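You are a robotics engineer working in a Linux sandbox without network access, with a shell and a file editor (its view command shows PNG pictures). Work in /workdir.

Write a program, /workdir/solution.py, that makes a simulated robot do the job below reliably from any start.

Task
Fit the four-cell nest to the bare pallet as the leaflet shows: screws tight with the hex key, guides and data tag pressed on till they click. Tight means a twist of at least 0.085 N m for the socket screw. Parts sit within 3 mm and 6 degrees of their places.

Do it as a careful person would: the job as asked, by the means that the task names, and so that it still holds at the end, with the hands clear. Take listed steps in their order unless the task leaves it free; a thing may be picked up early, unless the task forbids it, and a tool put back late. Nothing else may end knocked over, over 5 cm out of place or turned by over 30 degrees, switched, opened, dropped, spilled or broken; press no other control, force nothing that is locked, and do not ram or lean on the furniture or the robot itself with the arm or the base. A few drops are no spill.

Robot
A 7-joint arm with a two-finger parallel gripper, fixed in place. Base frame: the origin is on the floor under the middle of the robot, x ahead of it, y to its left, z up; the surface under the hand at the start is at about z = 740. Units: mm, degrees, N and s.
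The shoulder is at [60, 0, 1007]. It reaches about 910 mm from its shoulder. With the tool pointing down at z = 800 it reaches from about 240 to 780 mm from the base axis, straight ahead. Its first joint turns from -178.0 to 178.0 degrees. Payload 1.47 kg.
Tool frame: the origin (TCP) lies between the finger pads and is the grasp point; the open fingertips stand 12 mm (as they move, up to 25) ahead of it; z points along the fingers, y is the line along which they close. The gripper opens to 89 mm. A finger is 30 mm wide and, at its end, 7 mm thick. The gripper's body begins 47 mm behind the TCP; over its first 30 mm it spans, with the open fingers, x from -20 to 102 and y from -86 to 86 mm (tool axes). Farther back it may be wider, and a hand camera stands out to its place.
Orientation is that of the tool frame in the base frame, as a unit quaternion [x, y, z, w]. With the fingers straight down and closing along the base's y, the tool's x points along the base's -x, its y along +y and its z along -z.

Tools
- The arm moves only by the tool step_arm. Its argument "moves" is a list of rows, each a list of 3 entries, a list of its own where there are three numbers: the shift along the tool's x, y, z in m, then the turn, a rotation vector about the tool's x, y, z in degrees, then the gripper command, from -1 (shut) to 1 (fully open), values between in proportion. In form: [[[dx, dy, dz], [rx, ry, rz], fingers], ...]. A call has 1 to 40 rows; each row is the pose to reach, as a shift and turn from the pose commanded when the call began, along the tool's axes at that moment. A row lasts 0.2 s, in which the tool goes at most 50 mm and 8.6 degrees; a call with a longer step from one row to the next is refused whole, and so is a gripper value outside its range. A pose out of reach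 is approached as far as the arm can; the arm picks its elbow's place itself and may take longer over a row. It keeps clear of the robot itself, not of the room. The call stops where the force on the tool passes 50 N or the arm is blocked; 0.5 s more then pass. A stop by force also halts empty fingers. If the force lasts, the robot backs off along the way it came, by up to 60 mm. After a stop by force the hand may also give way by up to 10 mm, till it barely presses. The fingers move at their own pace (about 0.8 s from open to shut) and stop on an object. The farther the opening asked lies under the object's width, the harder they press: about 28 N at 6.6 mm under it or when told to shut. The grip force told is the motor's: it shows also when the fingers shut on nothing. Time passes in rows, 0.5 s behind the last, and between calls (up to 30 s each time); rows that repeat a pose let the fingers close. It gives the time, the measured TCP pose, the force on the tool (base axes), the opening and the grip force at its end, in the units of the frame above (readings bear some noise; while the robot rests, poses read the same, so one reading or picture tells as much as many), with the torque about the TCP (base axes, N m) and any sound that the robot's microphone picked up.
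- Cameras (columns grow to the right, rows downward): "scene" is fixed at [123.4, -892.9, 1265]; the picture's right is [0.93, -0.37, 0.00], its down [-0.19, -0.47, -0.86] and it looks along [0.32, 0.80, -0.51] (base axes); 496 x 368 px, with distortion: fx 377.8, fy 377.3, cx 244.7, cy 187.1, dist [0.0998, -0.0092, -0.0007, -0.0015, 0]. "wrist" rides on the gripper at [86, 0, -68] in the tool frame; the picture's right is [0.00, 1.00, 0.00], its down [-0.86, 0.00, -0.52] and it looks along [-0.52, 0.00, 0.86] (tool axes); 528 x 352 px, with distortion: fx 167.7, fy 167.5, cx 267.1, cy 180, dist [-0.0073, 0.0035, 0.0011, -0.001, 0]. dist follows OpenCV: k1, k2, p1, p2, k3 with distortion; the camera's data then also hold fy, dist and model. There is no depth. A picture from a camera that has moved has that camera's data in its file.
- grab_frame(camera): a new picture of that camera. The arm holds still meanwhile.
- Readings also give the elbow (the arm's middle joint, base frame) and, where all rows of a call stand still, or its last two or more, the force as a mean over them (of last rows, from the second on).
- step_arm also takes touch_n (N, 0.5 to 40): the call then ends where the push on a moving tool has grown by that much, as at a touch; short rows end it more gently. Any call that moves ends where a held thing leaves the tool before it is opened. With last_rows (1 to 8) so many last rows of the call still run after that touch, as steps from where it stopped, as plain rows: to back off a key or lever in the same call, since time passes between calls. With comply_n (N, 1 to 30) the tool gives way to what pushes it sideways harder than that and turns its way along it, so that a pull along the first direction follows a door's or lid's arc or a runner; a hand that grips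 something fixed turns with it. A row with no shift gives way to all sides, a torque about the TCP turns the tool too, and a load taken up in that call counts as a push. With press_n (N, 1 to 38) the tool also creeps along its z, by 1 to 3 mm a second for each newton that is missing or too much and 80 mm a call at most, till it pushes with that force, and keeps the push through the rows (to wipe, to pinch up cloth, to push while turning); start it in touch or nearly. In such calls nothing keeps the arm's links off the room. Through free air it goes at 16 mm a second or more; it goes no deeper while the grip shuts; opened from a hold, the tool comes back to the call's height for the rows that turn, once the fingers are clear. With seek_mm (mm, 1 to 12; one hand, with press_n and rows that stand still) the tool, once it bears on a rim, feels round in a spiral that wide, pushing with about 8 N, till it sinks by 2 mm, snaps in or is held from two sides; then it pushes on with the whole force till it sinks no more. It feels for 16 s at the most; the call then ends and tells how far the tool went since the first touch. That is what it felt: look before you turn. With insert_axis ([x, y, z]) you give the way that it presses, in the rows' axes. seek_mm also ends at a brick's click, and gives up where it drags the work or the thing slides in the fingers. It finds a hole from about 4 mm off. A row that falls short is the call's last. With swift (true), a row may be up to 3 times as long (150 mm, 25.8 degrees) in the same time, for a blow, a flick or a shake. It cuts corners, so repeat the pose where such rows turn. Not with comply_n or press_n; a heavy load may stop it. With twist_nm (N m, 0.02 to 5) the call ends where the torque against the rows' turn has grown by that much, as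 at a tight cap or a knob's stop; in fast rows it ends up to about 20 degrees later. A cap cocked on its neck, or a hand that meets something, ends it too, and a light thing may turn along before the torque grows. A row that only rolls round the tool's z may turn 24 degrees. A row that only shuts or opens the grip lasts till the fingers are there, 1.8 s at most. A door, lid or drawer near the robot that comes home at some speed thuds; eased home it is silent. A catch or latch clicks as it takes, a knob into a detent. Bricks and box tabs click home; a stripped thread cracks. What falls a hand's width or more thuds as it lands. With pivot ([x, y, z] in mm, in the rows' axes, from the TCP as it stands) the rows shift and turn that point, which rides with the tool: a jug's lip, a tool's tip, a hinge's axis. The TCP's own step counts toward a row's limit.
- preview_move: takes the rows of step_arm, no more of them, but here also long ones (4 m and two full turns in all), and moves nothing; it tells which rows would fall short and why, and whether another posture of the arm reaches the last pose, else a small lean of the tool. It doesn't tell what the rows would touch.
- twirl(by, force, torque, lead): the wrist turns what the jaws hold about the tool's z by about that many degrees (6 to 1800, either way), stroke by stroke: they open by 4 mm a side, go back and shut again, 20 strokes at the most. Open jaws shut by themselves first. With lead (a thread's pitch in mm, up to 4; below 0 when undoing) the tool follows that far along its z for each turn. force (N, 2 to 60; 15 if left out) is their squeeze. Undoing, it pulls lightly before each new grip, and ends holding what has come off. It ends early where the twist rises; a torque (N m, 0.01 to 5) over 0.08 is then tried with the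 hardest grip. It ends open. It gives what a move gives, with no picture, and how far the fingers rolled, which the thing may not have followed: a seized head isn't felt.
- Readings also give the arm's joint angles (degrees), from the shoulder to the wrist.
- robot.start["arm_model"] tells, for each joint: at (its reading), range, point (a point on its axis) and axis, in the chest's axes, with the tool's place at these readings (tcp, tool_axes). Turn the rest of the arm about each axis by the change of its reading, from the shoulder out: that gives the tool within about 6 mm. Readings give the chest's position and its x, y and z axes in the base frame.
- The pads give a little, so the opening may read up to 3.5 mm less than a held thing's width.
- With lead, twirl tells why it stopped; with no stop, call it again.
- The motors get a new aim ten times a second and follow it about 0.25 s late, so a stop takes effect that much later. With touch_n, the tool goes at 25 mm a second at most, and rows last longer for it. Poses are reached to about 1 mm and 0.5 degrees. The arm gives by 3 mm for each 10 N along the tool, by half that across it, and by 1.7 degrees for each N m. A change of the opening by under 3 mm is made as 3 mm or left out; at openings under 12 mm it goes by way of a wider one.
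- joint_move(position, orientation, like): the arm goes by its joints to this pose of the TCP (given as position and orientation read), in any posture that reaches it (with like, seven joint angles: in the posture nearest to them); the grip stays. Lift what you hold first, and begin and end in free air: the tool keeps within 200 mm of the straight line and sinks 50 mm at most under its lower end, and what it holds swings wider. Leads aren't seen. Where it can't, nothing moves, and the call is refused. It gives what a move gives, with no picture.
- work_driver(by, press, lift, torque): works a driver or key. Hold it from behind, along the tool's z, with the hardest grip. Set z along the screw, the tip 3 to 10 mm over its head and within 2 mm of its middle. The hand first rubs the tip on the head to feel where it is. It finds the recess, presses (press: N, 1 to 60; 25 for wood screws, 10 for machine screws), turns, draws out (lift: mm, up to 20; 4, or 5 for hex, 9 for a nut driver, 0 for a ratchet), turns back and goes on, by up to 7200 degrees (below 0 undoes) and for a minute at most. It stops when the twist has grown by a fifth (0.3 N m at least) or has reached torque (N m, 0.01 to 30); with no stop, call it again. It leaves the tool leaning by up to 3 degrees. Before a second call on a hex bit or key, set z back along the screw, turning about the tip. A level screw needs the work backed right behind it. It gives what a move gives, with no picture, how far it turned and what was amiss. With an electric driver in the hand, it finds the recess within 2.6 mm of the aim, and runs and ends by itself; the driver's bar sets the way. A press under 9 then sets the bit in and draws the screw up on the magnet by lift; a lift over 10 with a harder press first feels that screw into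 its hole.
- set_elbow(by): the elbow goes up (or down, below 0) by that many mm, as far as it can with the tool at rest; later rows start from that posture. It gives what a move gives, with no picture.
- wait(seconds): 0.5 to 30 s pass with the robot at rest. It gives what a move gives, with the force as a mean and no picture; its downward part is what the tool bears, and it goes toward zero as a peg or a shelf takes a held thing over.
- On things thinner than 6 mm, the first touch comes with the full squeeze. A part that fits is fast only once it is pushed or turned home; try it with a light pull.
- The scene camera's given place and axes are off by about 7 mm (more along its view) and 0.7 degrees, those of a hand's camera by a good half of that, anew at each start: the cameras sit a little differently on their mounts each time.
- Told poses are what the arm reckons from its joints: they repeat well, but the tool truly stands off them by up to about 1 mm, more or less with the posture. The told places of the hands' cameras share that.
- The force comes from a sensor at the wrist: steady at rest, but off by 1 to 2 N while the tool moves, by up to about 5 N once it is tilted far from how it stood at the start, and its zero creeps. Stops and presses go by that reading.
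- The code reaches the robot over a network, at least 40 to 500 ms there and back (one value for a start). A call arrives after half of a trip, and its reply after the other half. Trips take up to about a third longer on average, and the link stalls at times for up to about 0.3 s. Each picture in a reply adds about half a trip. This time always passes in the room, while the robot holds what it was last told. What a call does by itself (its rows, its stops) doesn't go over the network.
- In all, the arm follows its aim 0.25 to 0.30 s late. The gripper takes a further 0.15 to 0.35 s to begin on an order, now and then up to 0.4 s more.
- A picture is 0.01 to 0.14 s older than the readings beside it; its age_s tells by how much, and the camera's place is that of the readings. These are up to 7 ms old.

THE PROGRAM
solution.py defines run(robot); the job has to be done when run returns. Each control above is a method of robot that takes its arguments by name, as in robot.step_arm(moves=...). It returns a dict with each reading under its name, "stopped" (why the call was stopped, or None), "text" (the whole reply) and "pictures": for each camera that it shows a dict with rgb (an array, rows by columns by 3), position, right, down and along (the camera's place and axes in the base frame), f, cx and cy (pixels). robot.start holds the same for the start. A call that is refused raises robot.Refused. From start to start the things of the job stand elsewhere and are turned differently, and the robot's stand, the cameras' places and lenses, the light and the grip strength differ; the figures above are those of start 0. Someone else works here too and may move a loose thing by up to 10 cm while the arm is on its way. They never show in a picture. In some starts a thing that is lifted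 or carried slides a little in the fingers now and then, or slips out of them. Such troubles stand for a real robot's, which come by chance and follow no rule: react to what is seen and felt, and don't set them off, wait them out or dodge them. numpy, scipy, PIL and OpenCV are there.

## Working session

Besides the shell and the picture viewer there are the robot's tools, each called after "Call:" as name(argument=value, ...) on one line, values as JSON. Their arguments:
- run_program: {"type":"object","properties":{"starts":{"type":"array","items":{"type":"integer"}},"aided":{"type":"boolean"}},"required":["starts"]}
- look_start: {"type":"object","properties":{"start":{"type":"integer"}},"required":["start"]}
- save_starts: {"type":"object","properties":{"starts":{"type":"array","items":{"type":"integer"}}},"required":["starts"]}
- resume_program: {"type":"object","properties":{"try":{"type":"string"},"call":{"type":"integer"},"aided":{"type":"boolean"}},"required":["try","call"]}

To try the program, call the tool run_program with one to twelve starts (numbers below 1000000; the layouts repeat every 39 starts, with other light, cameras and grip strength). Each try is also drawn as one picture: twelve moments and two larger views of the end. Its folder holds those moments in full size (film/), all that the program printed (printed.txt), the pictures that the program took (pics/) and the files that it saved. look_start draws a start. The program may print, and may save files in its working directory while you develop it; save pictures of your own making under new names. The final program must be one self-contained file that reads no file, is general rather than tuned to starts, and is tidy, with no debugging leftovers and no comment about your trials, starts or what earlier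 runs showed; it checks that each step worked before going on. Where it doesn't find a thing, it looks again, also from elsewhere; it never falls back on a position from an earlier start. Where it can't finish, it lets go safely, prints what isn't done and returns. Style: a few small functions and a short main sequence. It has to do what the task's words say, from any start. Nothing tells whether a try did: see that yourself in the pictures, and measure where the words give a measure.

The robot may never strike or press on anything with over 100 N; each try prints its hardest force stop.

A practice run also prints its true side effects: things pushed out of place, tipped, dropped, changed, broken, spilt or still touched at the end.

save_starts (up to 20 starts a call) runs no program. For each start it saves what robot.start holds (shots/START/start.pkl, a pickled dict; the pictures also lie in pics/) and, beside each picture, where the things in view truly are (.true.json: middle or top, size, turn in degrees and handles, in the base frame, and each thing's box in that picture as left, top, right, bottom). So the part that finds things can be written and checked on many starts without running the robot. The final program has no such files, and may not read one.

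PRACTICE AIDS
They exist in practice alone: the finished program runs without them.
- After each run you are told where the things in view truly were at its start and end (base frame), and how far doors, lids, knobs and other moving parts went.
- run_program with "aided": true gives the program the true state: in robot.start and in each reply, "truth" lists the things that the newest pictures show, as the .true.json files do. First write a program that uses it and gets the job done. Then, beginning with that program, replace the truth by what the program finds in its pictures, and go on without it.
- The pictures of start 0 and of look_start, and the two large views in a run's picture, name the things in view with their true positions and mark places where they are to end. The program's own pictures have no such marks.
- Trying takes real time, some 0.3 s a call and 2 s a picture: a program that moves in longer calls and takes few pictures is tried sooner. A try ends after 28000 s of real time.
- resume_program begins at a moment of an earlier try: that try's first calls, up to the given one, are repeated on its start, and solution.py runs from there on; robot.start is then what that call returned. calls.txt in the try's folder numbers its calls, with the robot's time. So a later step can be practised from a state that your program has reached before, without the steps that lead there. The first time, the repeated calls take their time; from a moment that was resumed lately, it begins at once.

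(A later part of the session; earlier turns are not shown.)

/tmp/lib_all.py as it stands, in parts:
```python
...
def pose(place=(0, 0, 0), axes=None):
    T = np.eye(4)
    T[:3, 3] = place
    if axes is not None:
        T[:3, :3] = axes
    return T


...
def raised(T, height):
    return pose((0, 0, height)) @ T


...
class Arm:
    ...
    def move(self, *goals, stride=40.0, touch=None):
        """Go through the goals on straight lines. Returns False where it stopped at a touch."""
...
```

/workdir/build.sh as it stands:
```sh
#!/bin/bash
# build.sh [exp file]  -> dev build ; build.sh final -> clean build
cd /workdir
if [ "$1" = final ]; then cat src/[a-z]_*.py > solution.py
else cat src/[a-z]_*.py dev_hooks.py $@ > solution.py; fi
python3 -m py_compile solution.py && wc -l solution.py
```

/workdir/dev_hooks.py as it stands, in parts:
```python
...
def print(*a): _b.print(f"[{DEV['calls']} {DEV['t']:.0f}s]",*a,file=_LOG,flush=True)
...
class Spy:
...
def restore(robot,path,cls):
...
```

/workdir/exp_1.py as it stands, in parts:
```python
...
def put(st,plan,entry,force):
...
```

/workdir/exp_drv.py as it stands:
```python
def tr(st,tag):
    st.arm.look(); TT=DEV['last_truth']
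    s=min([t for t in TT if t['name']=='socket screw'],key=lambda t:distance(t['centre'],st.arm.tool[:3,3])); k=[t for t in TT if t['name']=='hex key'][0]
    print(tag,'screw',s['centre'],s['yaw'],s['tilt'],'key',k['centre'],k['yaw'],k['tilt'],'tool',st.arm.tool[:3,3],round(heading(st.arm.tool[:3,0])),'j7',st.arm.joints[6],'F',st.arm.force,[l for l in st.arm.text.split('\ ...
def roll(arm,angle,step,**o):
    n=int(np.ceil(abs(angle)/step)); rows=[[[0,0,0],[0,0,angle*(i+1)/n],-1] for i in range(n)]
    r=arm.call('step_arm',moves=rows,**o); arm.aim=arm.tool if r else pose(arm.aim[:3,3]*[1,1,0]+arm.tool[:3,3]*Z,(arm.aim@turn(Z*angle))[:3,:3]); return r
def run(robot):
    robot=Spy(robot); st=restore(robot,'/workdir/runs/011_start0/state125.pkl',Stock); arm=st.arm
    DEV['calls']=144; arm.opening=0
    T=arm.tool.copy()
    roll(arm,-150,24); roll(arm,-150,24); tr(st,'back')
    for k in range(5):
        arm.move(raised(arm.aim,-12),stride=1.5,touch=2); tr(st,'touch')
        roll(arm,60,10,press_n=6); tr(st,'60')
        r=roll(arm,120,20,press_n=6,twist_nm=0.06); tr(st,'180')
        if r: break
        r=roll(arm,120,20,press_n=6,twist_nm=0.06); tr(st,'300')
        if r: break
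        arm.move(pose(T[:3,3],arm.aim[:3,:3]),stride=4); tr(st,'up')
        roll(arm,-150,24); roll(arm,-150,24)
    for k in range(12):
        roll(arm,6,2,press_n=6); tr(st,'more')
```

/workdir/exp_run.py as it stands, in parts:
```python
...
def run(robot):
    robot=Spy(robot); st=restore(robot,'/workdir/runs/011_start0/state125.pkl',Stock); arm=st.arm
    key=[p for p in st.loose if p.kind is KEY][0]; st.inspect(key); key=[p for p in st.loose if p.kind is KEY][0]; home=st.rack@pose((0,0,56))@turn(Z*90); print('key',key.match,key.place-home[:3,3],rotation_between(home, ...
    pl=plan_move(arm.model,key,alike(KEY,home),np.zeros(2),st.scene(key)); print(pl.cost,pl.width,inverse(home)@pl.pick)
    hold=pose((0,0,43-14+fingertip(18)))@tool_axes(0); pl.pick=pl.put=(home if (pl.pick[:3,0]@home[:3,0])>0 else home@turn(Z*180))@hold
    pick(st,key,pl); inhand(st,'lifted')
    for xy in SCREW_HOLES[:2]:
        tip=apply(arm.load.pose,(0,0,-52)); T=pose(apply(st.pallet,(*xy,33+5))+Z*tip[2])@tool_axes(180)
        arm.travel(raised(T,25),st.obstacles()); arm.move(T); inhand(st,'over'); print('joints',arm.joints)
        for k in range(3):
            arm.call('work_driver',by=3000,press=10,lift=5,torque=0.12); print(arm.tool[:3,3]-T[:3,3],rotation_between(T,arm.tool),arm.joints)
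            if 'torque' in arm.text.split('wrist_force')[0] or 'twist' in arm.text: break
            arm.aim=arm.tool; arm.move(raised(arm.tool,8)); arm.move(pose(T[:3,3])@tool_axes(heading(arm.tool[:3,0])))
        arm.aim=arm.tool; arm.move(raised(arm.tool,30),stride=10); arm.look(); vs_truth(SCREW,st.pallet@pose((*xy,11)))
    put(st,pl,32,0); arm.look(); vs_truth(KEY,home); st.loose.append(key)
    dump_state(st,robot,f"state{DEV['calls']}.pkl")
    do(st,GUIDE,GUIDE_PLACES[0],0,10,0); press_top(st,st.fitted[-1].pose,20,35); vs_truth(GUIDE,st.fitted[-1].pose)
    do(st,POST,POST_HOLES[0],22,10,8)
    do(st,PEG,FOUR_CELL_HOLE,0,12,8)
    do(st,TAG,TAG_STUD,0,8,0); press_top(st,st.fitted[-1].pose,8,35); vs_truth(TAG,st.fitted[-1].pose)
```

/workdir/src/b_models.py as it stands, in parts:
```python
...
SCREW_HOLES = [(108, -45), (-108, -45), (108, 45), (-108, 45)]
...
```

```bash
cd /workdir && cat runs/015_start0/log.txt
```

```text
[147 283s] back screw [447.0, -203.0, 786.0] 84.0 0 key [447.0, -203.0, 860.0] -60.0 0 tool [ 447.  -202.9  914.5] 120 j7 -147.4 F [ 0.2  0.3 -0.7] ['moment: [-0.03, 0.05, -0.01]']
[148 285s]      step_arm {'touch_n': 2} [446.8, -203.1, 908.8] F [0.1, 0.1, -0.2] w 18.1 ['stopped in row 6: touch']
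[149 285s] touch screw [447.0, -203.0, 786.0] 84.0 0 key [447.0, -203.0, 854.0] -60.0 0 tool [ 446.8 -203.1  908.8] 120 j7 -147.2 F [ 0.1  0.1 -0.2] ['moment: [-0.03, 0.01, -0.01]']
[151 288s] 60 screw [447.0, -203.0, 786.0] 31.0 0 key [447.0, -203.0, 854.0] -120.0 0 tool [ 446.7 -203.   908.6] 60 j7 -87.7 F [-1.5  1.2  5.3] ['moment: [0.08, 0.22, -0.01]']
[153 290s] 180 screw [447.0, -203.0, 786.0] -88.0 0 key [447.0, -203.0, 854.0] 120.0 0 tool [ 447.4 -203.3  908.1] -60 j7 32.4 F [-1.7  1.6  5.9] ['moment: [0.06, 0.25, -0.01]']
[155 292s] 300 screw [447.0, -203.0, 786.0] 154.0 0 key [447.0, -203.0, 854.0] 0.0 0 tool [ 447.  -203.1  907.8] 180 j7 152.5 F [-2.2  1.4  6. ] ['moment: [0.12, 0.29, 0.0]']
[157 294s] up screw [447.0, -203.0, 786.0] 154.0 0 key [447.0, -203.0, 856.0] 0.0 0 tool [ 446.5 -202.9  910.8] 180 j7 152.5 F [ 0.1 -0.2 -0.9] ['moment: [0.04, 0.04, -0.01]']
[160 300s]      step_arm {'touch_n': 2} [446.7, -203.1, 908.2] F [0.3, 0.2, -0.6] w 18.1 ['stopped in row 4: touch']
[161 300s] touch screw [447.0, -203.0, 786.0] 154.0 0 key [447.0, -203.0, 854.0] -60.0 0 tool [ 446.7 -203.1  908.2] 120 j7 -147.5 F [ 0.3  0.2 -0.6] ['moment: [0.03, -0.03, 0.0]']
[163 303s] 60 screw [447.0, -203.0, 785.0] 98.0 0 key [447.0, -203.0, 853.0] -120.0 0 tool [ 446.9 -203.2  907.9] 60 j7 -87.7 F [-0.6  0.1  4.5] ['moment: [0.09, 0.08, -0.01]']
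[165 306s] 180 screw [447.0, -203.0, 785.0] -20.0 0 key [447.0, -203.0, 853.0] 120.0 0 tool [ 447.1 -203.2  907.4] -60 j7 32.4 F [-1.   1.3  6.9] ['moment: [0.18, 0.03, 0.01]']
[167 308s] 300 screw [447.0, -203.0, 785.0] -138.0 0 key [447.0, -203.0, 853.0] 0.0 0 tool [ 447.  -203.2  907. ] -180 j7 152.3 F [-0.6  1.3  4.4] ['moment: [0.15, 0.0, 0.0]']
[169 309s] up screw [447.0, -203.0, 785.0] -138.0 0 key [446.0, -203.0, 856.0] 0.0 0 tool [ 446.  -202.6  910.2] -180 j7 152.6 F [ 0.1  0.1 -1.2] ['moment: [0.0, 0.03, -0.01]']
[172 316s]      step_arm {'touch_n': 2} [446.8, -202.5, 907.1] F [0.3, 0.3, 0.1] w 18.1 ['stopped in row 5: touch']
[173 316s] touch screw [447.0, -203.0, 785.0] -138.0 0 key [447.0, -203.0, 853.0] -60.0 0 tool [ 446.8 -202.5  907.1] 120 j7 -146.9 F [0.3 0.3 0.1] ['moment: [-0.01, 0.01, 0.0]']
[175 318s] 60 screw [447.0, -203.0, 785.0] 168.0 0 key [447.0, -203.0, 852.0] -120.0 0 tool [ 446.6 -203.   906.8] 60 j7 -87.5 F [0.  2.  4.6] ['moment: [0.12, 0.01, -0.01]']
[177 321s] 180 screw [447.0, -203.0, 784.0] 66.0 0 key [447.0, -203.0, 850.0] 120.0 0 tool [ 446.8 -202.9  904.2] -60 j7 32.8 F [0.2 1.3 4.7] ['moment: [0.22, 0.05, 0.0]']
[179 323s] 300 screw [447.0, -203.0, 784.0] -53.0 0 key [447.0, -203.0, 849.0] 0.0 0 tool [ 446.7 -202.8  903.8] 180 j7 152.7 F [-0.2  1.9  5.6] ['moment: [0.16, 0.0, 0.0]']
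[181 325s] up screw [447.0, -203.0, 784.0] -53.0 0 key [446.0, -204.0, 857.0] 0.0 0 tool [ 445.6 -203.8  910.7] -180 j7 152.7 F [-0.2 -0.3 -0.9] ['moment: [0.06, -0.01, 0.0]']
[184 332s]      step_arm {'touch_n': 2} [446.7, -203.3, 905.8] F [1.0, 1.5, -1.9] w 18.1 ['stopped in row 6: touch']
[185 332s] touch screw [447.0, -203.0, 784.0] -53.0 0 key [447.0, -203.0, 852.0] -60.0 0 tool [ 446.7 -203.3  905.8] 120 j7 -147.3 F [ 1.   1.5 -1.9] ['moment: [0.14, -0.19, -0.01]']
[187 335s] 60 screw [447.0, -203.0, 784.0] -112.0 0 key [447.0, -203.0, 849.0] -120.0 1 tool [ 446.6 -203.8  903.5] 60 j7 -88.2 F [-0.1  3.2  6.5] ['moment: [0.37, 0.04, 0.0]']
[189 337s] 180 screw [447.0, -203.0, 784.0] 128.0 0 key [447.0, -203.0, 849.0] 120.0 1 tool [ 446.4 -204.   903.1] -60 j7 31.7 F [0.6 2.2 3.9] ['moment: [0.24, 0.06, 0.01]']
[191 339s] 300 screw [447.0, -203.0, 783.0] 8.0 0 key [447.0, -203.0, 849.0] 0.0 1 tool [ 446.4 -203.9  902.7] -180 j7 152.1 F [-0.9  3.4  6.7] ['moment: [0.44, 0.21, 0.0]']
[193 341s] up screw [447.0, -203.0, 783.0] 7.0 0 key [446.0, -204.0, 856.0] 0.0 0 tool [ 445.2 -203.5  910.2] 180 j7 153.0 F [ 0.  -0.7 -0.7] ['moment: [0.11, 0.03, -0.01]']
[196 348s]      step_arm {'touch_n': 2} [445.8, -203.9, 906.5] F [0.3, -0.2, -0.1] w 18.1 ['stopped in row 5: touch']
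[197 348s] touch screw [447.0, -203.0, 783.0] 7.0 0 key [446.0, -204.0, 852.0] -60.0 0 tool [ 445.8 -203.9  906.5] 120 j7 -146.9 F [ 0.3 -0.2 -0.1] ['moment: [0.03, 0.06, -0.01]']
[199 350s] 60 screw [447.0, -203.0, 783.0] -46.0 0 key [446.0, -204.0, 852.0] -120.0 0 tool [ 445.9 -203.7  906.3] 60 j7 -87.4 F [-1.1  1.1  6.7] ['moment: [0.08, 0.1, 0.01]']
[201 352s] 180 screw [447.0, -203.0, 783.0] -147.0 0 key [447.0, -203.0, 851.0] 120.0 0 tool [ 446.8 -203.3  905. ] -60 j7 32.3 F [0.  2.8 7.3] ['moment: [0.17, -0.03, -0.01]']
[203 355s] 300 screw [447.0, -203.0, 782.0] 96.0 0 key [447.0, -203.0, 850.0] 0.0 1 tool [ 446.3 -203.7  904.5] 180 j7 152.1 F [-0.5  1.9  4.9] ['moment: [0.17, -0.02, 0.0]']
[205 357s] up screw [447.0, -203.0, 782.0] 96.0 0 key [446.0, -203.0, 857.0] 0.0 0 tool [ 445.5 -203.3  910.7] -180 j7 152.6 F [ 0.3 -0.3 -1. ] ['moment: [0.06, 0.08, 0.0]']
[209 363s] more screw [447.0, -203.0, 782.0] 95.0 0 key [447.0, -203.0, 850.0] -66.0 0 tool [ 446.4 -202.7  904.4] 114 j7 -141.4 F [-0.8  1.2  3.9] ['moment: [0.14, 0.06, 0.01]']
[211 365s] more screw [447.0, -203.0, 782.0] 90.0 0 key [447.0, -203.0, 850.0] -72.0 0 tool [ 446.7 -202.8  904.4] 108 j7 -135.3 F [-0.7  0.6  4.9] ['moment: [0.06, 0.1, -0.01]']
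[213 366s] more screw [447.0, -203.0, 782.0] 84.0 0 key [447.0, -203.0, 850.0] -78.0 0 tool [ 447.1 -202.3  904.3] 102 j7 -128.9 F [-0.7  1.1  5.3] ['moment: [0.18, 0.1, -0.01]']
[215 368s] more screw [447.0, -203.0, 782.0] 79.0 0 key [447.0, -203.0, 850.0] -84.0 0 tool [ 446.7 -202.7  904.3] 96 j7 -123.5 F [-1.   0.4  5.2] ['moment: [0.05, 0.05, -0.01]']
[217 370s] more screw [447.0, -203.0, 782.0] 73.0 0 key [447.0, -203.0, 850.0] -90.0 0 tool [ 446.7 -202.9  904.2] 90 j7 -117.6 F [-1.1  1.4  7.2] ['moment: [0.23, 0.11, 0.0]']
[219 372s] more screw [447.0, -203.0, 782.0] 68.0 0 key [447.0, -203.0, 850.0] -96.0 0 tool [ 446.5 -202.6  904.2] 84 j7 -111.4 F [-0.8 -0.2  5.1] ['moment: [0.13, 0.1, -0.01]']
[221 374s] more screw [447.0, -203.0, 782.0] 63.0 0 key [447.0, -203.0, 850.0] -102.0 0 tool [ 446.8 -202.6  904.1] 78 j7 -105.4 F [-0.3  1.   5.1] ['moment: [0.17, 0.09, -0.01]']
[223 375s] more screw [447.0, -203.0, 782.0] 58.0 0 key [447.0, -203.0, 850.0] -108.0 0 tool [ 447.5 -202.6  904.6] 72 j7 -99.1 F [-0.4  1.   4.8] ['moment: [0.16, 0.08, -0.02]']
[225 377s] more screw [447.0, -203.0, 782.0] 53.0 0 key [447.0, -203.0, 850.0] -114.0 0 tool [ 447.1 -202.9  904.6] 66 j7 -93.6 F [-0.3  0.4  5. ] ['moment: [0.19, 0.12, -0.01]']
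[227 379s] more screw [447.0, -203.0, 782.0] 48.0 0 key [447.0, -203.0, 850.0] -120.0 0 tool [ 447.  -202.6  904.5] 60 j7 -87.2 F [-0.9  1.2  6.5] ['moment: [0.22, 0.12, -0.02]']
[229 381s] more screw [447.0, -203.0, 782.0] 42.0 0 key [447.0, -203.0, 850.0] -126.0 0 tool [ 447.3 -202.4  904.5] 54 j7 -81.0 F [-0.6  1.1  5.2] ['moment: [0.18, 0.07, -0.02]']
[231 383s] more screw [447.0, -203.0, 782.0] 37.0 0 key [447.0, -203.0, 850.0] -132.0 0 tool [ 447.1 -202.4  904.5] 48 j7 -75.1 F [0.2 0.7 4.4] ['moment: [0.17, -0.03, -0.01]']
```

```bash
cd /workdir && python3 - <<'E'
s=open('exp_drv.py').read()
s=s[:s.index('def run')]+'''def run(robot):
    robot=Spy(robot); st=restore(robot,'/workdir/runs/011_start0/state125.pkl',Stock); arm=st.arm
    DEV['calls']=231; arm.opening=0
    T=arm.tool.copy()
    for k in range(3):
        r=roll(arm,160-arm.joints[6],8,press_n=6,twist_nm=0.04); tr(st,'stroke')
        if r: break
        arm.move(pose(T[:3,3]+3*Z,arm.aim[:3,:3]),stride=4)
        roll(arm,-157,24); roll(arm,-150,24); arm.move(raised(arm.aim,-12),stride=1.5,touch=2); tr(st,'touch')
    for k in range(24):
        roll(arm,4,2,press_n=6); tr(st,'more')
'''
open('exp_drv.py','w').write(s)
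E
./build.sh exp_1.py exp_drv.py
```

```text
1333 solution.py
```

Call:
resume_program(try="015_start0", call=231, aided=true)

```text
start 0: the program ran to its end; ended at 474 s after 69 calls; force stops 0; side effects: pa key is still touched; picture: runs/016_start0/film.png
truly, at the start (base frame, mm): nest rail middle [519.0, 174.0, 751.0], turned 4.0 degrees; stop post middle [311.0, -234.0, 756.0], turned 119.0 degrees; stop post middle [311.0, -291.0, 756.0], turned -89.0 degrees; nest rail middle [511.0, 317.0, 751.0], turned -4.0 degrees; stop post middle [657.0, -139.0, 756.0], turned 44.0 degrees; stop post middle [457.0, -456.0, 760.0], turned -85.0 degrees; coding peg middle [340.0, -381.0, 759.0], turned -109.0 degrees; side guide middle [317.0, 158.0, 749.0], turned -61.0 degrees; socket screw middle [729.0, -316.0, 744.0], turned 1.0 degrees; socket screw middle [492.0, -517.0, 748.0], turned -168.0 degrees; side guide middle [310.0, -96.0, 749.0], turned 179.0 degrees; socket screw middle [314.0, -510.0, 744.0], turned -126.0 degrees; socket screw middle [312.0, -329.0, 744.0], turned 171.0 degrees; data tag middle [321.0, 8.0, 748.0], turned 53.0 degrees; bare pallet middle [492.0, -95.0, 761.0], turned -90.0 degrees; leaflet middle [797.0, -40.0, 873.0], turned -93.0 degrees
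truly, at the end (base frame, mm): nest rail middle [447.0, -95.0, 781.0], turned -90.0 degrees; stop post middle [311.0, -234.0, 756.0], turned 119.0 degrees; stop post middle [311.0, -291.0, 756.0], turned -89.0 degrees; nest rail middle [537.0, -95.0, 781.0], turned -90.0 degrees; stop post middle [657.0, -139.0, 756.0], turned 44.0 degrees; stop post middle [457.0, -456.0, 760.0], turned -85.0 degrees; coding peg middle [340.0, -381.0, 759.0], turned -109.0 degrees; side guide middle [317.0, 158.0, 749.0], turned -61.0 degrees; socket screw middle [729.0, -316.0, 744.0], turned 1.0 degrees; socket screw middle [492.0, -517.0, 748.0], turned -168.0 degrees; side guide middle [310.0, -96.0, 749.0], turned 179.0 degrees; socket screw middle [447.0, 13.0, 786.0], turned -74.0 degrees; socket screw middle [447.0, -203.0, 782.0], turned 17.0 degrees; data tag middle [321.0, 8.0, 748.0], turned 53.0 degrees; hex key middle [447.0, -203.0, 848.0], turned -156.0 degrees; bare pallet middle [492.0, -95.0, 761.0], turned -90.0 degrees
```

```bash
cd /workdir && cat runs/016_start0/log.txt | sed 's/\[447.0, -203.0,//g'
```

```text
[233 391s] stroke screw  782.0] 172.0 0 key  847.0] -7.0 0 tool [ 446.2 -203.   911.5] 173 j7 159.6 F [0.3 0.3 4.9] ['moment: [0.08, 0.11, -0.01]']
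[237 398s]      step_arm {'touch_n': 2} [446.9, -202.7, 912.2] F [1.7, 0.0, 0.1] w 18.1 ['stopped in row 3: touch']
[238 398s] touch screw  783.0] 112.0 0 key  848.0] -60.0 0 tool [ 446.9 -202.7  912.2] 120 j7 -146.7 F [1.7 0.  0.1] ['moment: [-0.02, -0.12, -0.02]']
[240 411s] stroke screw  782.0] 167.0 0 key  847.0] -7.0 0 tool [ 446.8 -203.1  911.2] 173 j7 159.4 F [0.1 1.5 5.3] ['moment: [0.16, -0.08, 0.01]']
[244 418s]      step_arm {'touch_n': 2} [446.2, -203.7, 912.2] F [0.3, 0.3, -0.4] w 18.1 ['stopped in row 2: touch']
[245 418s] touch screw  783.0] 111.0 0 key  848.0] -60.0 1 tool [ 446.2 -203.7  912.2] 120 j7 -147.7 F [ 0.3  0.3 -0.4] ['moment: [0.02, -0.05, -0.02]']
[247 429s] stroke screw  782.0] 168.0 0 key  847.0] -7.0 0 tool [ 446.8 -203.7  911.3] 173 j7 159.8 F [-1.4  0.8  5.3] ['moment: [0.18, 0.18, -0.01]']
[251 436s]      step_arm {'touch_n': 2} [446.7, -203.0, 912.1] F [0.2, 0.4, -0.9] w 18.1 ['stopped in row 2: touch']
[252 436s] touch screw  783.0] 111.0 0 key  848.0] -61.0 0 tool [ 446.7 -203.   912.1] 119 j7 -146.1 F [ 0.2  0.4 -0.9] ['moment: [0.14, -0.07, -0.01]']
[254 437s] more screw  783.0] 108.0 0 key  848.0] -65.0 0 tool [ 447.3 -203.5  912.1] 116 j7 -142.7 F [-2.2  1.2  7.5] ['moment: [0.2, 0.22, 0.0]']
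[256 439s] more screw  783.0] 105.0 0 key  848.0] -68.0 0 tool [ 447.5 -203.3  912.1] 112 j7 -138.9 F [-1.4  0.9  5.3] ['moment: [0.21, 0.08, -0.01]']
[258 440s] more screw  783.0] 100.0 0 key  848.0] -73.0 0 tool [ 447.7 -203.6  912.1] 107 j7 -134.6 F [-1.1  2.1  5.6] ['moment: [0.24, 0.17, -0.01]']
[260 442s] more screw  782.0] 97.0 0 key  848.0] -76.0 0 tool [ 447.1 -203.4  912.1] 104 j7 -130.9 F [-1.6  1.3  5.1] ['moment: [0.23, 0.11, 0.0]']
[262 444s] more screw  782.0] 93.0 0 key  848.0] -80.0 0 tool [ 447.6 -203.1  912.1] 100 j7 -126.7 F [-0.3  1.2  4.8] ['moment: [0.22, 0.0, 0.0]']
[264 445s] more screw  782.0] 89.0 0 key  848.0] -84.0 0 tool [ 447.1 -203.4  912. ] 96 j7 -122.9 F [-1.3  0.8  5.1] ['moment: [0.14, 0.15, 0.0]']
[266 447s] more screw  782.0] 85.0 0 key  848.0] -88.0 1 tool [ 447.8 -203.4  911.9] 92 j7 -118.9 F [-2.6  1.2  5.3] ['moment: [0.16, 0.09, -0.01]']
[268 448s] more screw  782.0] 81.0 0 key  848.0] -92.0 1 tool [ 447.8 -203.4  911.9] 88 j7 -114.9 F [-2.   1.1  4.9] ['moment: [0.15, 0.13, -0.02]']
[270 450s] more screw  782.0] 77.0 0 key  848.0] -96.0 1 tool [ 448.  -203.5  911.9] 84 j7 -110.7 F [-2.3  1.6  7.5] ['moment: [0.13, 0.2, -0.01]']
[272 451s] more screw  782.0] 73.0 0 key  848.0] -100.0 0 tool [ 447.4 -203.2  911.9] 79 j7 -106.6 F [-0.7  0.6  4.9] ['moment: [0.07, 0.06, 0.0]']
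[274 453s] more screw  782.0] 69.0 0 key  848.0] -105.0 0 tool [ 447.9 -203.   911.9] 75 j7 -102.3 F [-1.2  1.3  5. ] ['moment: [0.11, -0.01, -0.02]']
[276 455s] more screw  782.0] 65.0 0 key  848.0] -108.0 1 tool [ 447.7 -203.6  911.9] 72 j7 -98.9 F [-2.2  1.   5.3] ['moment: [0.11, 0.13, -0.01]']
[278 456s] more screw  782.0] 61.0 0 key  848.0] -112.0 0 tool [ 447.6 -203.3  911.8] 68 j7 -94.6 F [-0.6  0.5  4.6] ['moment: [0.05, 0.1, 0.0]']
[280 458s] more screw  782.0] 57.0 0 key  848.0] -116.0 0 tool [ 447.4 -203.3  911.8] 64 j7 -90.9 F [-0.7  0.2  4.1] ['moment: [0.07, 0.03, 0.01]']
[282 460s] more screw  782.0] 53.0 0 key  848.0] -120.0 0 tool [ 447.7 -202.9  912. ] 60 j7 -86.4 F [-0.7  1.9  4.6] ['moment: [0.07, 0.0, -0.01]']
[284 461s] more screw  782.0] 49.0 0 key  848.0] -124.0 0 tool [ 447.6 -203.2  912. ] 56 j7 -82.4 F [-0.9  0.1  4.4] ['moment: [0.08, 0.03, 0.0]']
[286 463s] more screw  782.0] 45.0 0 key  848.0] -128.0 0 tool [ 447.9 -203.4  912. ] 52 j7 -78.6 F [-2.4  1.   6.1] ['moment: [0.11, 0.17, -0.01]']
[288 464s] more screw  782.0] 41.0 0 key  848.0] -133.0 0 tool [ 447.6 -203.3  911.8] 48 j7 -74.5 F [-0.3  0.6  5. ] ['moment: [0.01, 0.13, -0.01]']
[290 466s] more screw  782.0] 37.0 0 key  848.0] -136.0 0 tool [ 447.3 -203.3  911.8] 44 j7 -70.8 F [-0.8  0.4  5.1] ['moment: [0.06, 0.04, 0.01]']
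[292 467s] more screw  782.0] 33.0 0 key  848.0] -140.0 1 tool [ 447.4 -203.6  911.8] 40 j7 -66.8 F [-0.7  0.5  4.9] ['moment: [0.05, 0.05, 0.0]']
[294 469s] more screw  782.0] 29.0 0 key  848.0] -144.0 1 tool [ 447.3 -203.4  911.7] 36 j7 -62.7 F [-0.6  0.2  4.3] ['moment: [0.08, -0.01, 0.01]']
[296 471s] more screw  782.0] 25.0 0 key [447.0, -204.0, 848.0] -148.0 1 tool [ 447.4 -203.8  911.7] 32 j7 -59.2 F [-1.2  0.3  5.1] ['moment: [0.14, 0.02, 0.0]']
[298 472s] more screw  782.0] 21.0 0 key  848.0] -152.0 1 tool [ 447.8 -203.4  911.7] 28 j7 -54.7 F [-2.   1.   5.3] ['moment: [0.13, 0.17, 0.0]']
[300 474s] more screw  782.0] 17.0 0 key  848.0] -156.0 1 tool [ 447.5 -203.7  911.7] 24 j7 -50.9 F [-2.3  0.8  5.4] ['moment: [0.16, 0.09, 0.0]']
```

```bash
cd /workdir && python3 - <<'E'
s=open('exp_drv.py').read()
s=s[:s.index('def run')]+'''def mo(arm,tag): print(tag,arm.tool[:3,3],'j7',arm.joints[6],'F',arm.force,[l for l in arm.text.split('\\n') if l.startswith('moment')])
def run(robot):
    robot=Spy(robot); st=restore(robot,'/workdir/runs/011_start0/state125.pkl',Stock); arm=st.arm
    DEV['calls']=231; arm.opening=0
    for k in range(4):
        r=roll(arm,160-arm.joints[6],8,press_n=6,twist_nm=0.04); tr(st,'stroke')
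        if r: break
        arm.move(raised(arm.aim,8),stride=4)
        roll(arm,-157,24); roll(arm,-150,24); arm.move(raised(arm.aim,-14),stride=1.5,touch=2); mo(arm,'touch')
    for k in range(24):
        roll(arm,4,2,press_n=6); mo(arm,'more')
        if k%6==5: tr(st,'')
'''
open('exp_drv.py','w').write(s)
E
./build.sh exp_1.py exp_drv.py
```

```text
1334 solution.py
```

Call:
resume_program(try="015_start0", call=231, aided=true)

```text
start 0: the program ran to its end; ended at 438 s after 36 calls; force stops 0; side effects: pa key is still touched; picture: runs/017_start0/film.png
truly, at the start (base frame, mm): nest rail middle [519.0, 174.0, 751.0], turned 4.0 degrees; stop post middle [311.0, -234.0, 756.0], turned 119.0 degrees; stop post middle [311.0, -291.0, 756.0], turned -89.0 degrees; nest rail middle [511.0, 317.0, 751.0], turned -4.0 degrees; stop post middle [657.0, -139.0, 756.0], turned 44.0 degrees; stop post middle [457.0, -456.0, 760.0], turned -85.0 degrees; coding peg middle [340.0, -381.0, 759.0], turned -109.0 degrees; side guide middle [317.0, 158.0, 749.0], turned -61.0 degrees; socket screw middle [729.0, -316.0, 744.0], turned 1.0 degrees; socket screw middle [492.0, -517.0, 748.0], turned -168.0 degrees; side guide middle [310.0, -96.0, 749.0], turned 179.0 degrees; socket screw middle [314.0, -510.0, 744.0], turned -126.0 degrees; socket screw middle [312.0, -329.0, 744.0], turned 171.0 degrees; data tag middle [321.0, 8.0, 748.0], turned 53.0 degrees; bare pallet middle [492.0, -95.0, 761.0], turned -90.0 degrees; leaflet middle [797.0, -40.0, 873.0], turned -93.0 degrees
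truly, at the end (base frame, mm): nest rail middle [447.0, -95.0, 781.0], turned -90.0 degrees; stop post middle [311.0, -234.0, 756.0], turned 119.0 degrees; stop post middle [311.0, -291.0, 756.0], turned -89.0 degrees; nest rail middle [537.0, -95.0, 781.0], turned -90.0 degrees; stop post middle [657.0, -139.0, 756.0], turned 44.0 degrees; stop post middle [457.0, -456.0, 760.0], turned -85.0 degrees; coding peg middle [340.0, -381.0, 759.0], turned -109.0 degrees; side guide middle [317.0, 158.0, 749.0], turned -61.0 degrees; socket screw middle [729.0, -316.0, 744.0], turned 1.0 degrees; socket screw middle [492.0, -517.0, 748.0], turned -168.0 degrees; side guide middle [310.0, -96.0, 749.0], turned 179.0 degrees; socket screw middle [447.0, 13.0, 786.0], turned -74.0 degrees; socket screw middle [447.0, -203.0, 781.0], turned -95.0 degrees; data tag middle [321.0, 8.0, 748.0], turned 53.0 degrees; hex key middle [447.0, -203.0, 846.0], turned 15.0 degrees; bare pallet middle [492.0, -95.0, 761.0], turned -90.0 degrees
```

```bash
cd /workdir && cat runs/017_start0/log.txt | sed 's/\[447.0, -203.0,//g'
```

```text
[233 391s] stroke screw  782.0] 172.0 0 key  847.0] -7.0 0 tool [ 446.4 -202.7  911.6] 173 j7 159.7 F [-0.3  0.4  5.8] ['moment: [0.07, 0.16, 0.0]']
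[237 398s]      step_arm {'touch_n': 2} [446.8, -202.9, 913.8] F [0.8, -0.1, -0.1] w 18.1 ['stopped in row 4: touch']
[237 398s] touch [ 446.8 -202.9  913.8] j7 -146.8 F [ 0.8 -0.1 -0.1] ['moment: [0.08, -0.07, -0.02]']
[238 408s]      step_arm {'press_n': 6} [447.0, -203.1, 910.9] F [0.2, -0.1, 0.5] w 18.1 ['stopped in row 26: the torque grew by the amount asked']
[239 408s] stroke screw  781.0] -10.0 0 key  846.0] 111.0 0 tool [ 447.  -203.1  910.9] -69 j7 41.5 F [ 0.2 -0.1  0.5] ['moment: [0.01, 0.02, -0.01]']
[240 409s] more [ 447.9 -203.7  911. ] j7 45.2 F [-2.2  1.   6.9] ['moment: [0.15, 0.27, 0.0]']
[241 410s] more [ 447.9 -203.8  911. ] j7 49.3 F [-2.2  1.1  5.6] ['moment: [0.08, 0.19, 0.0]']
[242 411s] more [ 447.7 -203.8  910.9] j7 53.1 F [-1.   0.2  6.6] ['moment: [0.14, 0.17, 0.0]']
[243 413s] more [ 447.6 -203.7  910.9] j7 57.0 F [-1.7  0.3  6.4] ['moment: [0.12, 0.07, -0.01]']
[244 414s] more [ 447.5 -203.8  910.9] j7 61.0 F [-0.8  0.2  4.8] ['moment: [0.06, 0.06, 0.0]']
[245 415s] more [ 447.6 -203.8  910.9] j7 65.2 F [-0.4  0.1  4.8] ['moment: [0.09, 0.16, 0.0]']
[246 415s]  screw  781.0] -33.0 0 key  846.0] 87.0 0 tool [ 447.6 -203.8  910.9] -93 j7 65.2 F [-0.4  0.1  4.8] ['moment: [0.09, 0.16, 0.0]']
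[247 417s] more [ 447.8 -204.   910.9] j7 69.2 F [-1.6  0.7  5.8] ['moment: [0.12, 0.24, 0.01]']
[248 418s] more [ 447.6 -204.   910.9] j7 72.8 F [-1.   0.4  6.8] ['moment: [0.12, 0.19, 0.0]']
[249 419s] more [ 447.4 -204.   910.9] j7 77.0 F [-0.2 -0.1  4.6] ['moment: [0.09, 0.08, 0.0]']
[250 420s] more [ 447.4 -203.7  910.8] j7 81.3 F [-0.8  0.   5.4] ['moment: [0.09, 0.07, -0.01]']
[251 421s] more [ 447.5 -203.8  910.8] j7 85.1 F [-0.3  0.5  4.7] ['moment: [-0.01, 0.07, -0.01]']
[252 423s] more [ 447.2 -203.7  910.6] j7 89.3 F [-0.1  0.   3.6] ['moment: [0.05, 0.07, 0.01]']
[253 423s]  screw  781.0] -57.0 0 key  846.0] 63.0 0 tool [ 447.2 -203.7  910.6] -117 j7 89.3 F [-0.1  0.   3.6] ['moment: [0.05, 0.07, 0.01]']
[254 424s] more [ 447.5 -204.   910.6] j7 92.9 F [-1.4  0.6  6.2] ['moment: [0.1, 0.11, 0.0]']
[255 425s] more [ 447.7 -203.9  910.6] j7 97.2 F [-1.7  0.   6.8] ['moment: [0.16, 0.1, -0.02]']
[256 427s] more [ 447.2 -204.   910.6] j7 101.0 F [-1.1  0.5  6.2] ['moment: [0.11, 0.14, -0.01]']
[257 428s] more [ 447.5 -203.9  910.6] j7 105.0 F [-0.7  0.2  4.9] ['moment: [0.07, 0.06, 0.01]']
[258 429s] more [ 447.1 -203.9  910.6] j7 109.0 F [-0.2  0.3  4.5] ['moment: [0.06, 0.1, 0.0]']
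[259 430s] more [ 447.4 -203.7  910.5] j7 113.5 F [-1.3 -0.6  4.6] ['moment: [-0.01, 0.05, 0.0]']
[260 430s]  screw  781.0] -81.0 0 key  846.0] 39.0 0 tool [ 447.4 -203.7  910.5] -141 j7 113.5 F [-1.3 -0.6  4.6] ['moment: [-0.01, 0.05, 0.0]']
[261 432s] more [ 447.6 -203.9  910.5] j7 117.3 F [-1.8  0.8  5.1] ['moment: [0.11, 0.12, 0.0]']
[262 433s] more [ 447.2 -204.   910.5] j7 121.0 F [-1.   0.8  6.3] ['moment: [0.06, 0.14, 0.0]']
[263 434s] more [ 447.5 -203.8  910.5] j7 125.3 F [-0.9  0.4  6.3] ['moment: [0.11, 0.17, 0.02]']
[264 435s] more [ 447.7 -204.   910.5] j7 129.1 F [-2.8  1.   6.6] ['moment: [0.14, 0.15, 0.02]']
[265 437s] more [ 447.3 -204.   910.5] j7 133.0 F [-1.   0.9  6.6] ['moment: [0.03, 0.15, 0.04]']
[266 438s] more [ 447.6 -203.8  910.5] j7 137.2 F [-2.7  0.9  7.3] ['moment: [0.13, 0.21, 0.04]']
[267 438s]  screw  781.0] -95.0 0 key  846.0] 15.0 1 tool [ 447.6 -203.8  910.5] -165 j7 137.2 F [-2.7  0.9  7.3] ['moment: [0.13, 0.21, 0.04]']
```

```bash
cd /workdir && python3 - <<'E'
s=open('exp_drv.py').read()
s=s[:s.index('def run')]+'''
def run(robot):
    robot=Spy(robot); st=restore(robot,'/workdir/runs/011_start0/state125.pkl',Stock); arm=st.arm
    DEV['calls']=267; arm.opening=0
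    arm.move(raised(arm.aim,8),stride=4)
    roll(arm,-120,24); roll(arm,-130,24); arm.move(raised(arm.aim,-14),stride=1.5,touch=2); mo(arm,'touch')
    for k in range(36):
        roll(arm,4,2,press_n=6); mo(arm,'more')
        if k%6==5: tr(st,'')
'''
open('exp_drv.py','w').write(s)
E
./build.sh exp_1.py exp_drv.py
```

```text
1332 solution.py
```

Call:
resume_program(try="017_start0", call=267, aided=true)

```text
start 0: the program ran to its end; ended at 491 s after 46 calls; force stops 0; side effects: pa key is still touched; picture: runs/018_start0/film.png
truly, at the start (base frame, mm): nest rail middle [519.0, 174.0, 751.0], turned 4.0 degrees; stop post middle [311.0, -234.0, 756.0], turned 119.0 degrees; stop post middle [311.0, -291.0, 756.0], turned -89.0 degrees; nest rail middle [511.0, 317.0, 751.0], turned -4.0 degrees; stop post middle [657.0, -139.0, 756.0], turned 44.0 degrees; stop post middle [457.0, -456.0, 760.0], turned -85.0 degrees; coding peg middle [340.0, -381.0, 759.0], turned -109.0 degrees; side guide middle [317.0, 158.0, 749.0], turned -61.0 degrees; socket screw middle [729.0, -316.0, 744.0], turned 1.0 degrees; socket screw middle [492.0, -517.0, 748.0], turned -168.0 degrees; side guide middle [310.0, -96.0, 749.0], turned 179.0 degrees; socket screw middle [314.0, -510.0, 744.0], turned -126.0 degrees; socket screw middle [312.0, -329.0, 744.0], turned 171.0 degrees; data tag middle [321.0, 8.0, 748.0], turned 53.0 degrees; bare pallet middle [492.0, -95.0, 761.0], turned -90.0 degrees; leaflet middle [797.0, -40.0, 873.0], turned -93.0 degrees
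truly, at the end (base frame, mm): nest rail middle [447.0, -95.0, 781.0], turned -90.0 degrees; stop post middle [311.0, -234.0, 756.0], turned 119.0 degrees; stop post middle [311.0, -291.0, 756.0], turned -89.0 degrees; nest rail middle [537.0, -95.0, 781.0], turned -90.0 degrees; stop post middle [657.0, -139.0, 756.0], turned 44.0 degrees; stop post middle [457.0, -456.0, 760.0], turned -85.0 degrees; coding peg middle [340.0, -381.0, 759.0], turned -109.0 degrees; side guide middle [317.0, 158.0, 749.0], turned -61.0 degrees; socket screw middle [729.0, -316.0, 744.0], turned 1.0 degrees; socket screw middle [492.0, -517.0, 748.0], turned -168.0 degrees; side guide middle [310.0, -96.0, 749.0], turned 179.0 degrees; socket screw middle [447.0, 13.0, 786.0], turned -74.0 degrees; socket screw middle [447.0, -203.0, 781.0], turned 153.0 degrees; data tag middle [321.0, 8.0, 748.0], turned 53.0 degrees; hex key middle [447.0, -203.0, 846.0], turned 141.0 degrees; bare pallet middle [492.0, -95.0, 761.0], turned -90.0 degrees
```

```bash
cd /workdir && cat runs/018_start0/log.txt | sed 's/\[447.0, -203.0,//g'
```

```text
[271 445s]      step_arm {'touch_n': 2} [446.9, -202.7, 913.3] F [0.0, 0.2, -0.9] w 18.1 ['stopped in row 3: touch']
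[271 445s] touch [ 446.9 -202.7  913.3] j7 -112.2 F [ 0.   0.2 -0.9] ['moment: [-0.02, 0.02, 0.0]']
[272 446s] more [ 447.1 -203.1  910.5] j7 -108.6 F [-1.1  0.3  3.3] ['moment: [0.06, 0.1, 0.0]']
[273 447s] more [ 446.9 -203.   910.5] j7 -104.7 F [-1.6  1.1  5.8] ['moment: [0.05, 0.24, 0.02]']
[274 448s] more [ 447.5 -203.2  910.5] j7 -100.9 F [-1.6  0.7  4.9] ['moment: [0.03, 0.09, 0.05]']
[275 450s] more [ 447.1 -202.9  910.5] j7 -96.5 F [-1.8  0.2  4.9] ['moment: [0.11, 0.1, 0.09]']
[276 451s] more [ 447.7 -203.1  910.7] j7 -92.6 F [-2.3  1.2  5.6] ['moment: [0.01, 0.15, 0.14]']
[277 452s] more [ 447.7 -203.   910.7] j7 -88.9 F [-2.3  0.7  5.6] ['moment: [0.06, 0.14, 0.18]']
[278 452s]  screw  781.0] -108.0 0 key  846.0] -118.0 0 tool [ 447.7 -203.   910.7] 62 j7 -88.9 F [-2.3  0.7  5.6] ['moment: [0.06, 0.14, 0.18]']
[279 453s] more [ 447.6 -203.   910.7] j7 -85.0 F [-2.4  0.7  5.6] ['moment: [0.07, 0.1, 0.21]']
[280 455s] more [ 447.6 -202.9  910.7] j7 -80.6 F [-2.8  0.7  5.6] ['moment: [0.07, 0.07, 0.24]']
[281 456s] more [ 447.3 -202.8  910.7] j7 -76.7 F [-1.1  0.2  4.8] ['moment: [0.05, 0.06, 0.28]']
[282 457s] more [ 447.6 -202.9  910.6] j7 -73.0 F [-3.3  1.1  7.5] ['moment: [0.07, 0.13, 0.32]']
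[283 458s] more [ 447.5 -202.9  910.6] j7 -68.9 F [-2.8  1.1  5.8] ['moment: [0.03, 0.07, 0.36]']
[284 459s] more [ 447.5 -203.1  910.6] j7 -65.3 F [-2.7  1.2  5.5] ['moment: [0.0, 0.09, 0.43]']
[285 459s]  screw  781.0] -131.0 0 key  846.0] -142.0 0 tool [ 447.5 -203.1  910.6] 38 j7 -65.3 F [-2.7  1.2  5.5] ['moment: [0.0, 0.09, 0.43]']
[286 461s] more [ 447.4 -202.9  910.6] j7 -61.0 F [-2.3  1.   5.6] ['moment: [0.04, 0.13, 0.42]']
[287 462s] more [ 447.5 -202.9  910.6] j7 -57.2 F [-2.6  1.3  5.9] ['moment: [-0.02, 0.13, 0.5]']
[288 463s] more [ 447.4 -203.1  910.6] j7 -53.6 F [-3.2  0.1  6.1] ['moment: [-0.02, 0.13, 0.53]']
[289 464s] more [ 447.6 -202.9  910.6] j7 -49.4 F [-3.   1.   5.5] ['moment: [0.0, 0.08, 0.58]']
[290 466s] more [ 447.4 -202.9  910.6] j7 -45.5 F [-2.9  0.6  5.4] ['moment: [0.05, 0.08, 0.65]']
[291 467s] more [ 447.5 -203.   910.6] j7 -41.5 F [-2.9  1.3  5.9] ['moment: [0.12, 0.02, 0.69]']
[292 467s]  screw  781.0] -154.0 0 key  846.0] -165.0 0 tool [ 447.5 -203.   910.6] 14 j7 -41.5 F [-2.9  1.3  5.9] ['moment: [0.12, 0.02, 0.69]']
[293 468s] more [ 447.5 -203.   910.6] j7 -37.8 F [-3.   0.7  5.9] ['moment: [0.02, 0.09, 0.76]']
[294 470s] more [ 447.5 -203.   910.6] j7 -33.8 F [-2.7  1.6  5.9] ['moment: [0.06, 0.08, 0.8]']
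[295 471s] more [ 447.5 -203.   910.6] j7 -30.1 F [-3.1  1.5  5.7] ['moment: [0.05, 0.04, 0.84]']
[296 472s] more [ 447.6 -202.9  910.6] j7 -26.0 F [-3.9  0.1  5.7] ['moment: [0.04, 0.01, 0.9]']
[297 473s] more [ 447.5 -202.9  910.6] j7 -22.1 F [-3.8  0.2  5.5] ['moment: [0.02, 0.0, 0.95]']
[298 475s] more [ 447.6 -202.9  910.6] j7 -18.1 F [-4.1 -0.1  5.8] ['moment: [0.02, 0.0, 0.99]']
[299 475s]  screw  781.0] -176.0 0 key  846.0] 172.0 0 tool [ 447.6 -202.9  910.6] -9 j7 -18.1 F [-4.1 -0.1  5.8] ['moment: [0.02, 0.0, 0.99]']
[300 476s] more [ 447.6 -202.8  910.6] j7 -14.3 F [-3.5  0.   5.6] ['moment: [-0.01, 0.07, 1.04]']
[301 477s] more [ 447.6 -202.8  910.5] j7 -10.4 F [-1.3 -1.3  4.8] ['moment: [0.01, 0.06, 1.02]']
[302 479s] more [ 447.7 -202.9  910.5] j7 -6.3 F [-1.6 -1.5  4.7] ['moment: [0.0, 0.02, 1.08]']
[303 480s] more [ 447.7 -203.   910.4] j7 -2.3 F [-0.7 -1.2  4.4] ['moment: [-0.01, 0.11, 1.11]']
[304 481s] more [ 447.8 -203.1  910.3] j7 1.4 F [-1. -1.  4.] ['moment: [-0.02, 0.11, 1.14]']
[305 482s] more [ 447.9 -203.1  910.2] j7 5.3 F [-1.8 -1.1  6.1] ['moment: [-0.03, 0.16, 1.15]']
[306 482s]  screw  781.0] 169.0 0 key  846.0] 157.0 0 tool [ 447.9 -203.1  910.2] -32 j7 5.3 F [-1.8 -1.1  6.1] ['moment: [-0.03, 0.16, 1.15]']
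[307 484s] more [ 448.1 -203.4  909.9] j7 9.4 F [-2.4 -0.5  7.4] ['moment: [0.01, 0.12, 1.1]']
[308 486s] more [ 448.1 -203.5  909.8] j7 13.3 F [-1.2 -1.1  3.8] ['moment: [-0.04, -0.15, 1.23]']
[309 487s] more [ 448.1 -203.5  909.7] j7 17.3 F [-1.1 -1.6  4.4] ['moment: [0.01, 0.05, 1.26]']
[310 488s] more [ 448.2 -203.7  909.6] j7 21.0 F [-0.9 -1.3  4.4] ['moment: [-0.07, -0.09, 1.3]']
[311 489s] more [ 448.  -203.7  909.5] j7 24.7 F [-0.7 -1.8  4.1] ['moment: [-0.04, 0.01, 1.3]']
[312 490s] more [ 448.2 -203.9  909.4] j7 28.8 F [-1.9 -1.5  5.1] ['moment: [-0.07, -0.18, 1.37]']
[313 490s]  screw  781.0] 153.0 0 key  846.0] 141.0 0 tool [ 448.2 -203.9  909.4] -56 j7 28.8 F [-1.9 -1.5  5.1] ['moment: [-0.07, -0.18, 1.37]']
```

```bash
cd /workdir
python3 - <<'E'
s=open('/workdir/exp_run.py').read()
a=s.index("    for xy in SCREW_HOLES[:2]"); b=s.index("    put(st,pl,32,0)")
s=s[:a]+s[b:]
s=s.replace("43-14+","43-22+")
open('/workdir/exp_run.py','w').write(s)
E
./build.sh exp_1.py exp_run.py
```

```text
1334 solution.py
```

Call:
resume_program(try="011_start0", call=125, aided=true)

```text
start 0: the program crashed; ended at 296 s after 27 calls; force stops 0; side effects: none; picture: runs/019_start0/film.png
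truly, at the start (base frame, mm): nest rail middle [519.0, 174.0, 751.0], turned 4.0 degrees; stop post middle [311.0, -234.0, 756.0], turned 119.0 degrees; stop post middle [311.0, -291.0, 756.0], turned -89.0 degrees; nest rail middle [511.0, 317.0, 751.0], turned -4.0 degrees; stop post middle [657.0, -139.0, 756.0], turned 44.0 degrees; stop post middle [457.0, -456.0, 760.0], turned -85.0 degrees; coding peg middle [340.0, -381.0, 759.0], turned -109.0 degrees; side guide middle [317.0, 158.0, 749.0], turned -61.0 degrees; socket screw middle [729.0, -316.0, 744.0], turned 1.0 degrees; socket screw middle [492.0, -517.0, 748.0], turned -168.0 degrees; side guide middle [310.0, -96.0, 749.0], turned 179.0 degrees; socket screw middle [314.0, -510.0, 744.0], turned -126.0 degrees; socket screw middle [312.0, -329.0, 744.0], turned 171.0 degrees; data tag middle [321.0, 8.0, 748.0], turned 53.0 degrees; bare pallet middle [492.0, -95.0, 761.0], turned -90.0 degrees; leaflet middle [797.0, -40.0, 873.0], turned -93.0 degrees
truly, at the end (base frame, mm): nest rail middle [447.0, -95.0, 781.0], turned -90.0 degrees; stop post middle [311.0, -234.0, 756.0], turned 119.0 degrees; stop post middle [311.0, -291.0, 756.0], turned -89.0 degrees; nest rail middle [537.0, -95.0, 781.0], turned -90.0 degrees; stop post middle [657.0, -139.0, 756.0], turned 44.0 degrees; stop post middle [457.0, -456.0, 760.0], turned -85.0 degrees; coding peg middle [340.0, -381.0, 759.0], turned -109.0 degrees; side guide middle [317.0, 158.0, 749.0], turned -61.0 degrees; socket screw middle [729.0, -316.0, 744.0], turned 1.0 degrees; socket screw middle [492.0, -517.0, 748.0], turned -168.0 degrees; side guide middle [310.0, -96.0, 749.0], turned 179.0 degrees; socket screw middle [447.0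, -203.0, 786.0], turned 84.0 degrees; data tag middle [321.0, 8.0, 748.0], turned 53.0 degrees; bare pallet middle [492.0, -95.0, 761.0], turned -90.0 degrees; hex key middle [521.0, -485.0, 796.0], turned 0.0 degrees
Traceback (most recent call last):
  File "solution.py", line 1331, in run
    do(st,GUIDE,GUIDE_PLACES[0],0,10,0); press_top(st,st.fitted[-1].pose,20,35); vs_truth(GUIDE,st.fitted[-1].pose)
    ~~^^^^^^^^^^^^^^^^^^^^^^^^^^^^^^^^^
  File "solution.py", line 1312, in do
    print('==',kind.name,'cost',pl.cost,'tilts',tl(pl.pick),tl(pl.put),'raise',pl.goal[2,3]-G[2,3],'match',p.match)
                                ^^^^^^^
AttributeError: 'NoneType' object has no attribute 'cost'
```

```bash
cd /workdir && cat runs/019_start0/log.txt
```

```text
[132 259s] key 0.8060147330645617 [-0.09 -0.37 -0.  ] [ 0.   -0.    0.01]
[132 259s] 0.6886599124312252 18 [[-0.97  0.    0.26 -2.87]
 [ 0.    1.   -0.    0.  ]
 [-0.26  0.   -0.97 53.72]
 [ 0.    0.    0.    1.  ]]
[135 268s] opening 33 32.8
[136 268s] approach fit [-0.67  0.06  0.  ] 0.7702116157505374
[136 268s]     before hex key true-est [-0.03 -0.17  0.06] tilt 0 0.0 yaw 0.0 0.0
[138 273s] floor 30.0 True
[139 274s] width 17.6 tool-plan [ 0.17 -0.07 -0.14] [-0.2  0.1 -0.6]
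[141 276s]     lifted hex key true-est [ 0.26 -0.02  0.34] tilt 0 0.2 yaw 0.0 0.1
[141 276s]     inhand fit 3 [ 0.97  0.06 -0.76] [-0.75 -1.2   0.78] 0.57
[144 279s]     hover hex key true-est [-0.03  0.38  0.35] tilt 0 0.2 yaw 0.0 0.1
[144 279s]     inhand fit 4 [ 0.97  0.03 -0.76] [-0.76 -1.15  0.78] 0.57
[145 284s] down True -0.24136013499787623 [0.1 0.1 1. ]
[148 286s]      hex key true-est [-1.03 -0.17  0.06] tilt 1 0.0 yaw 0.0 0.0
```

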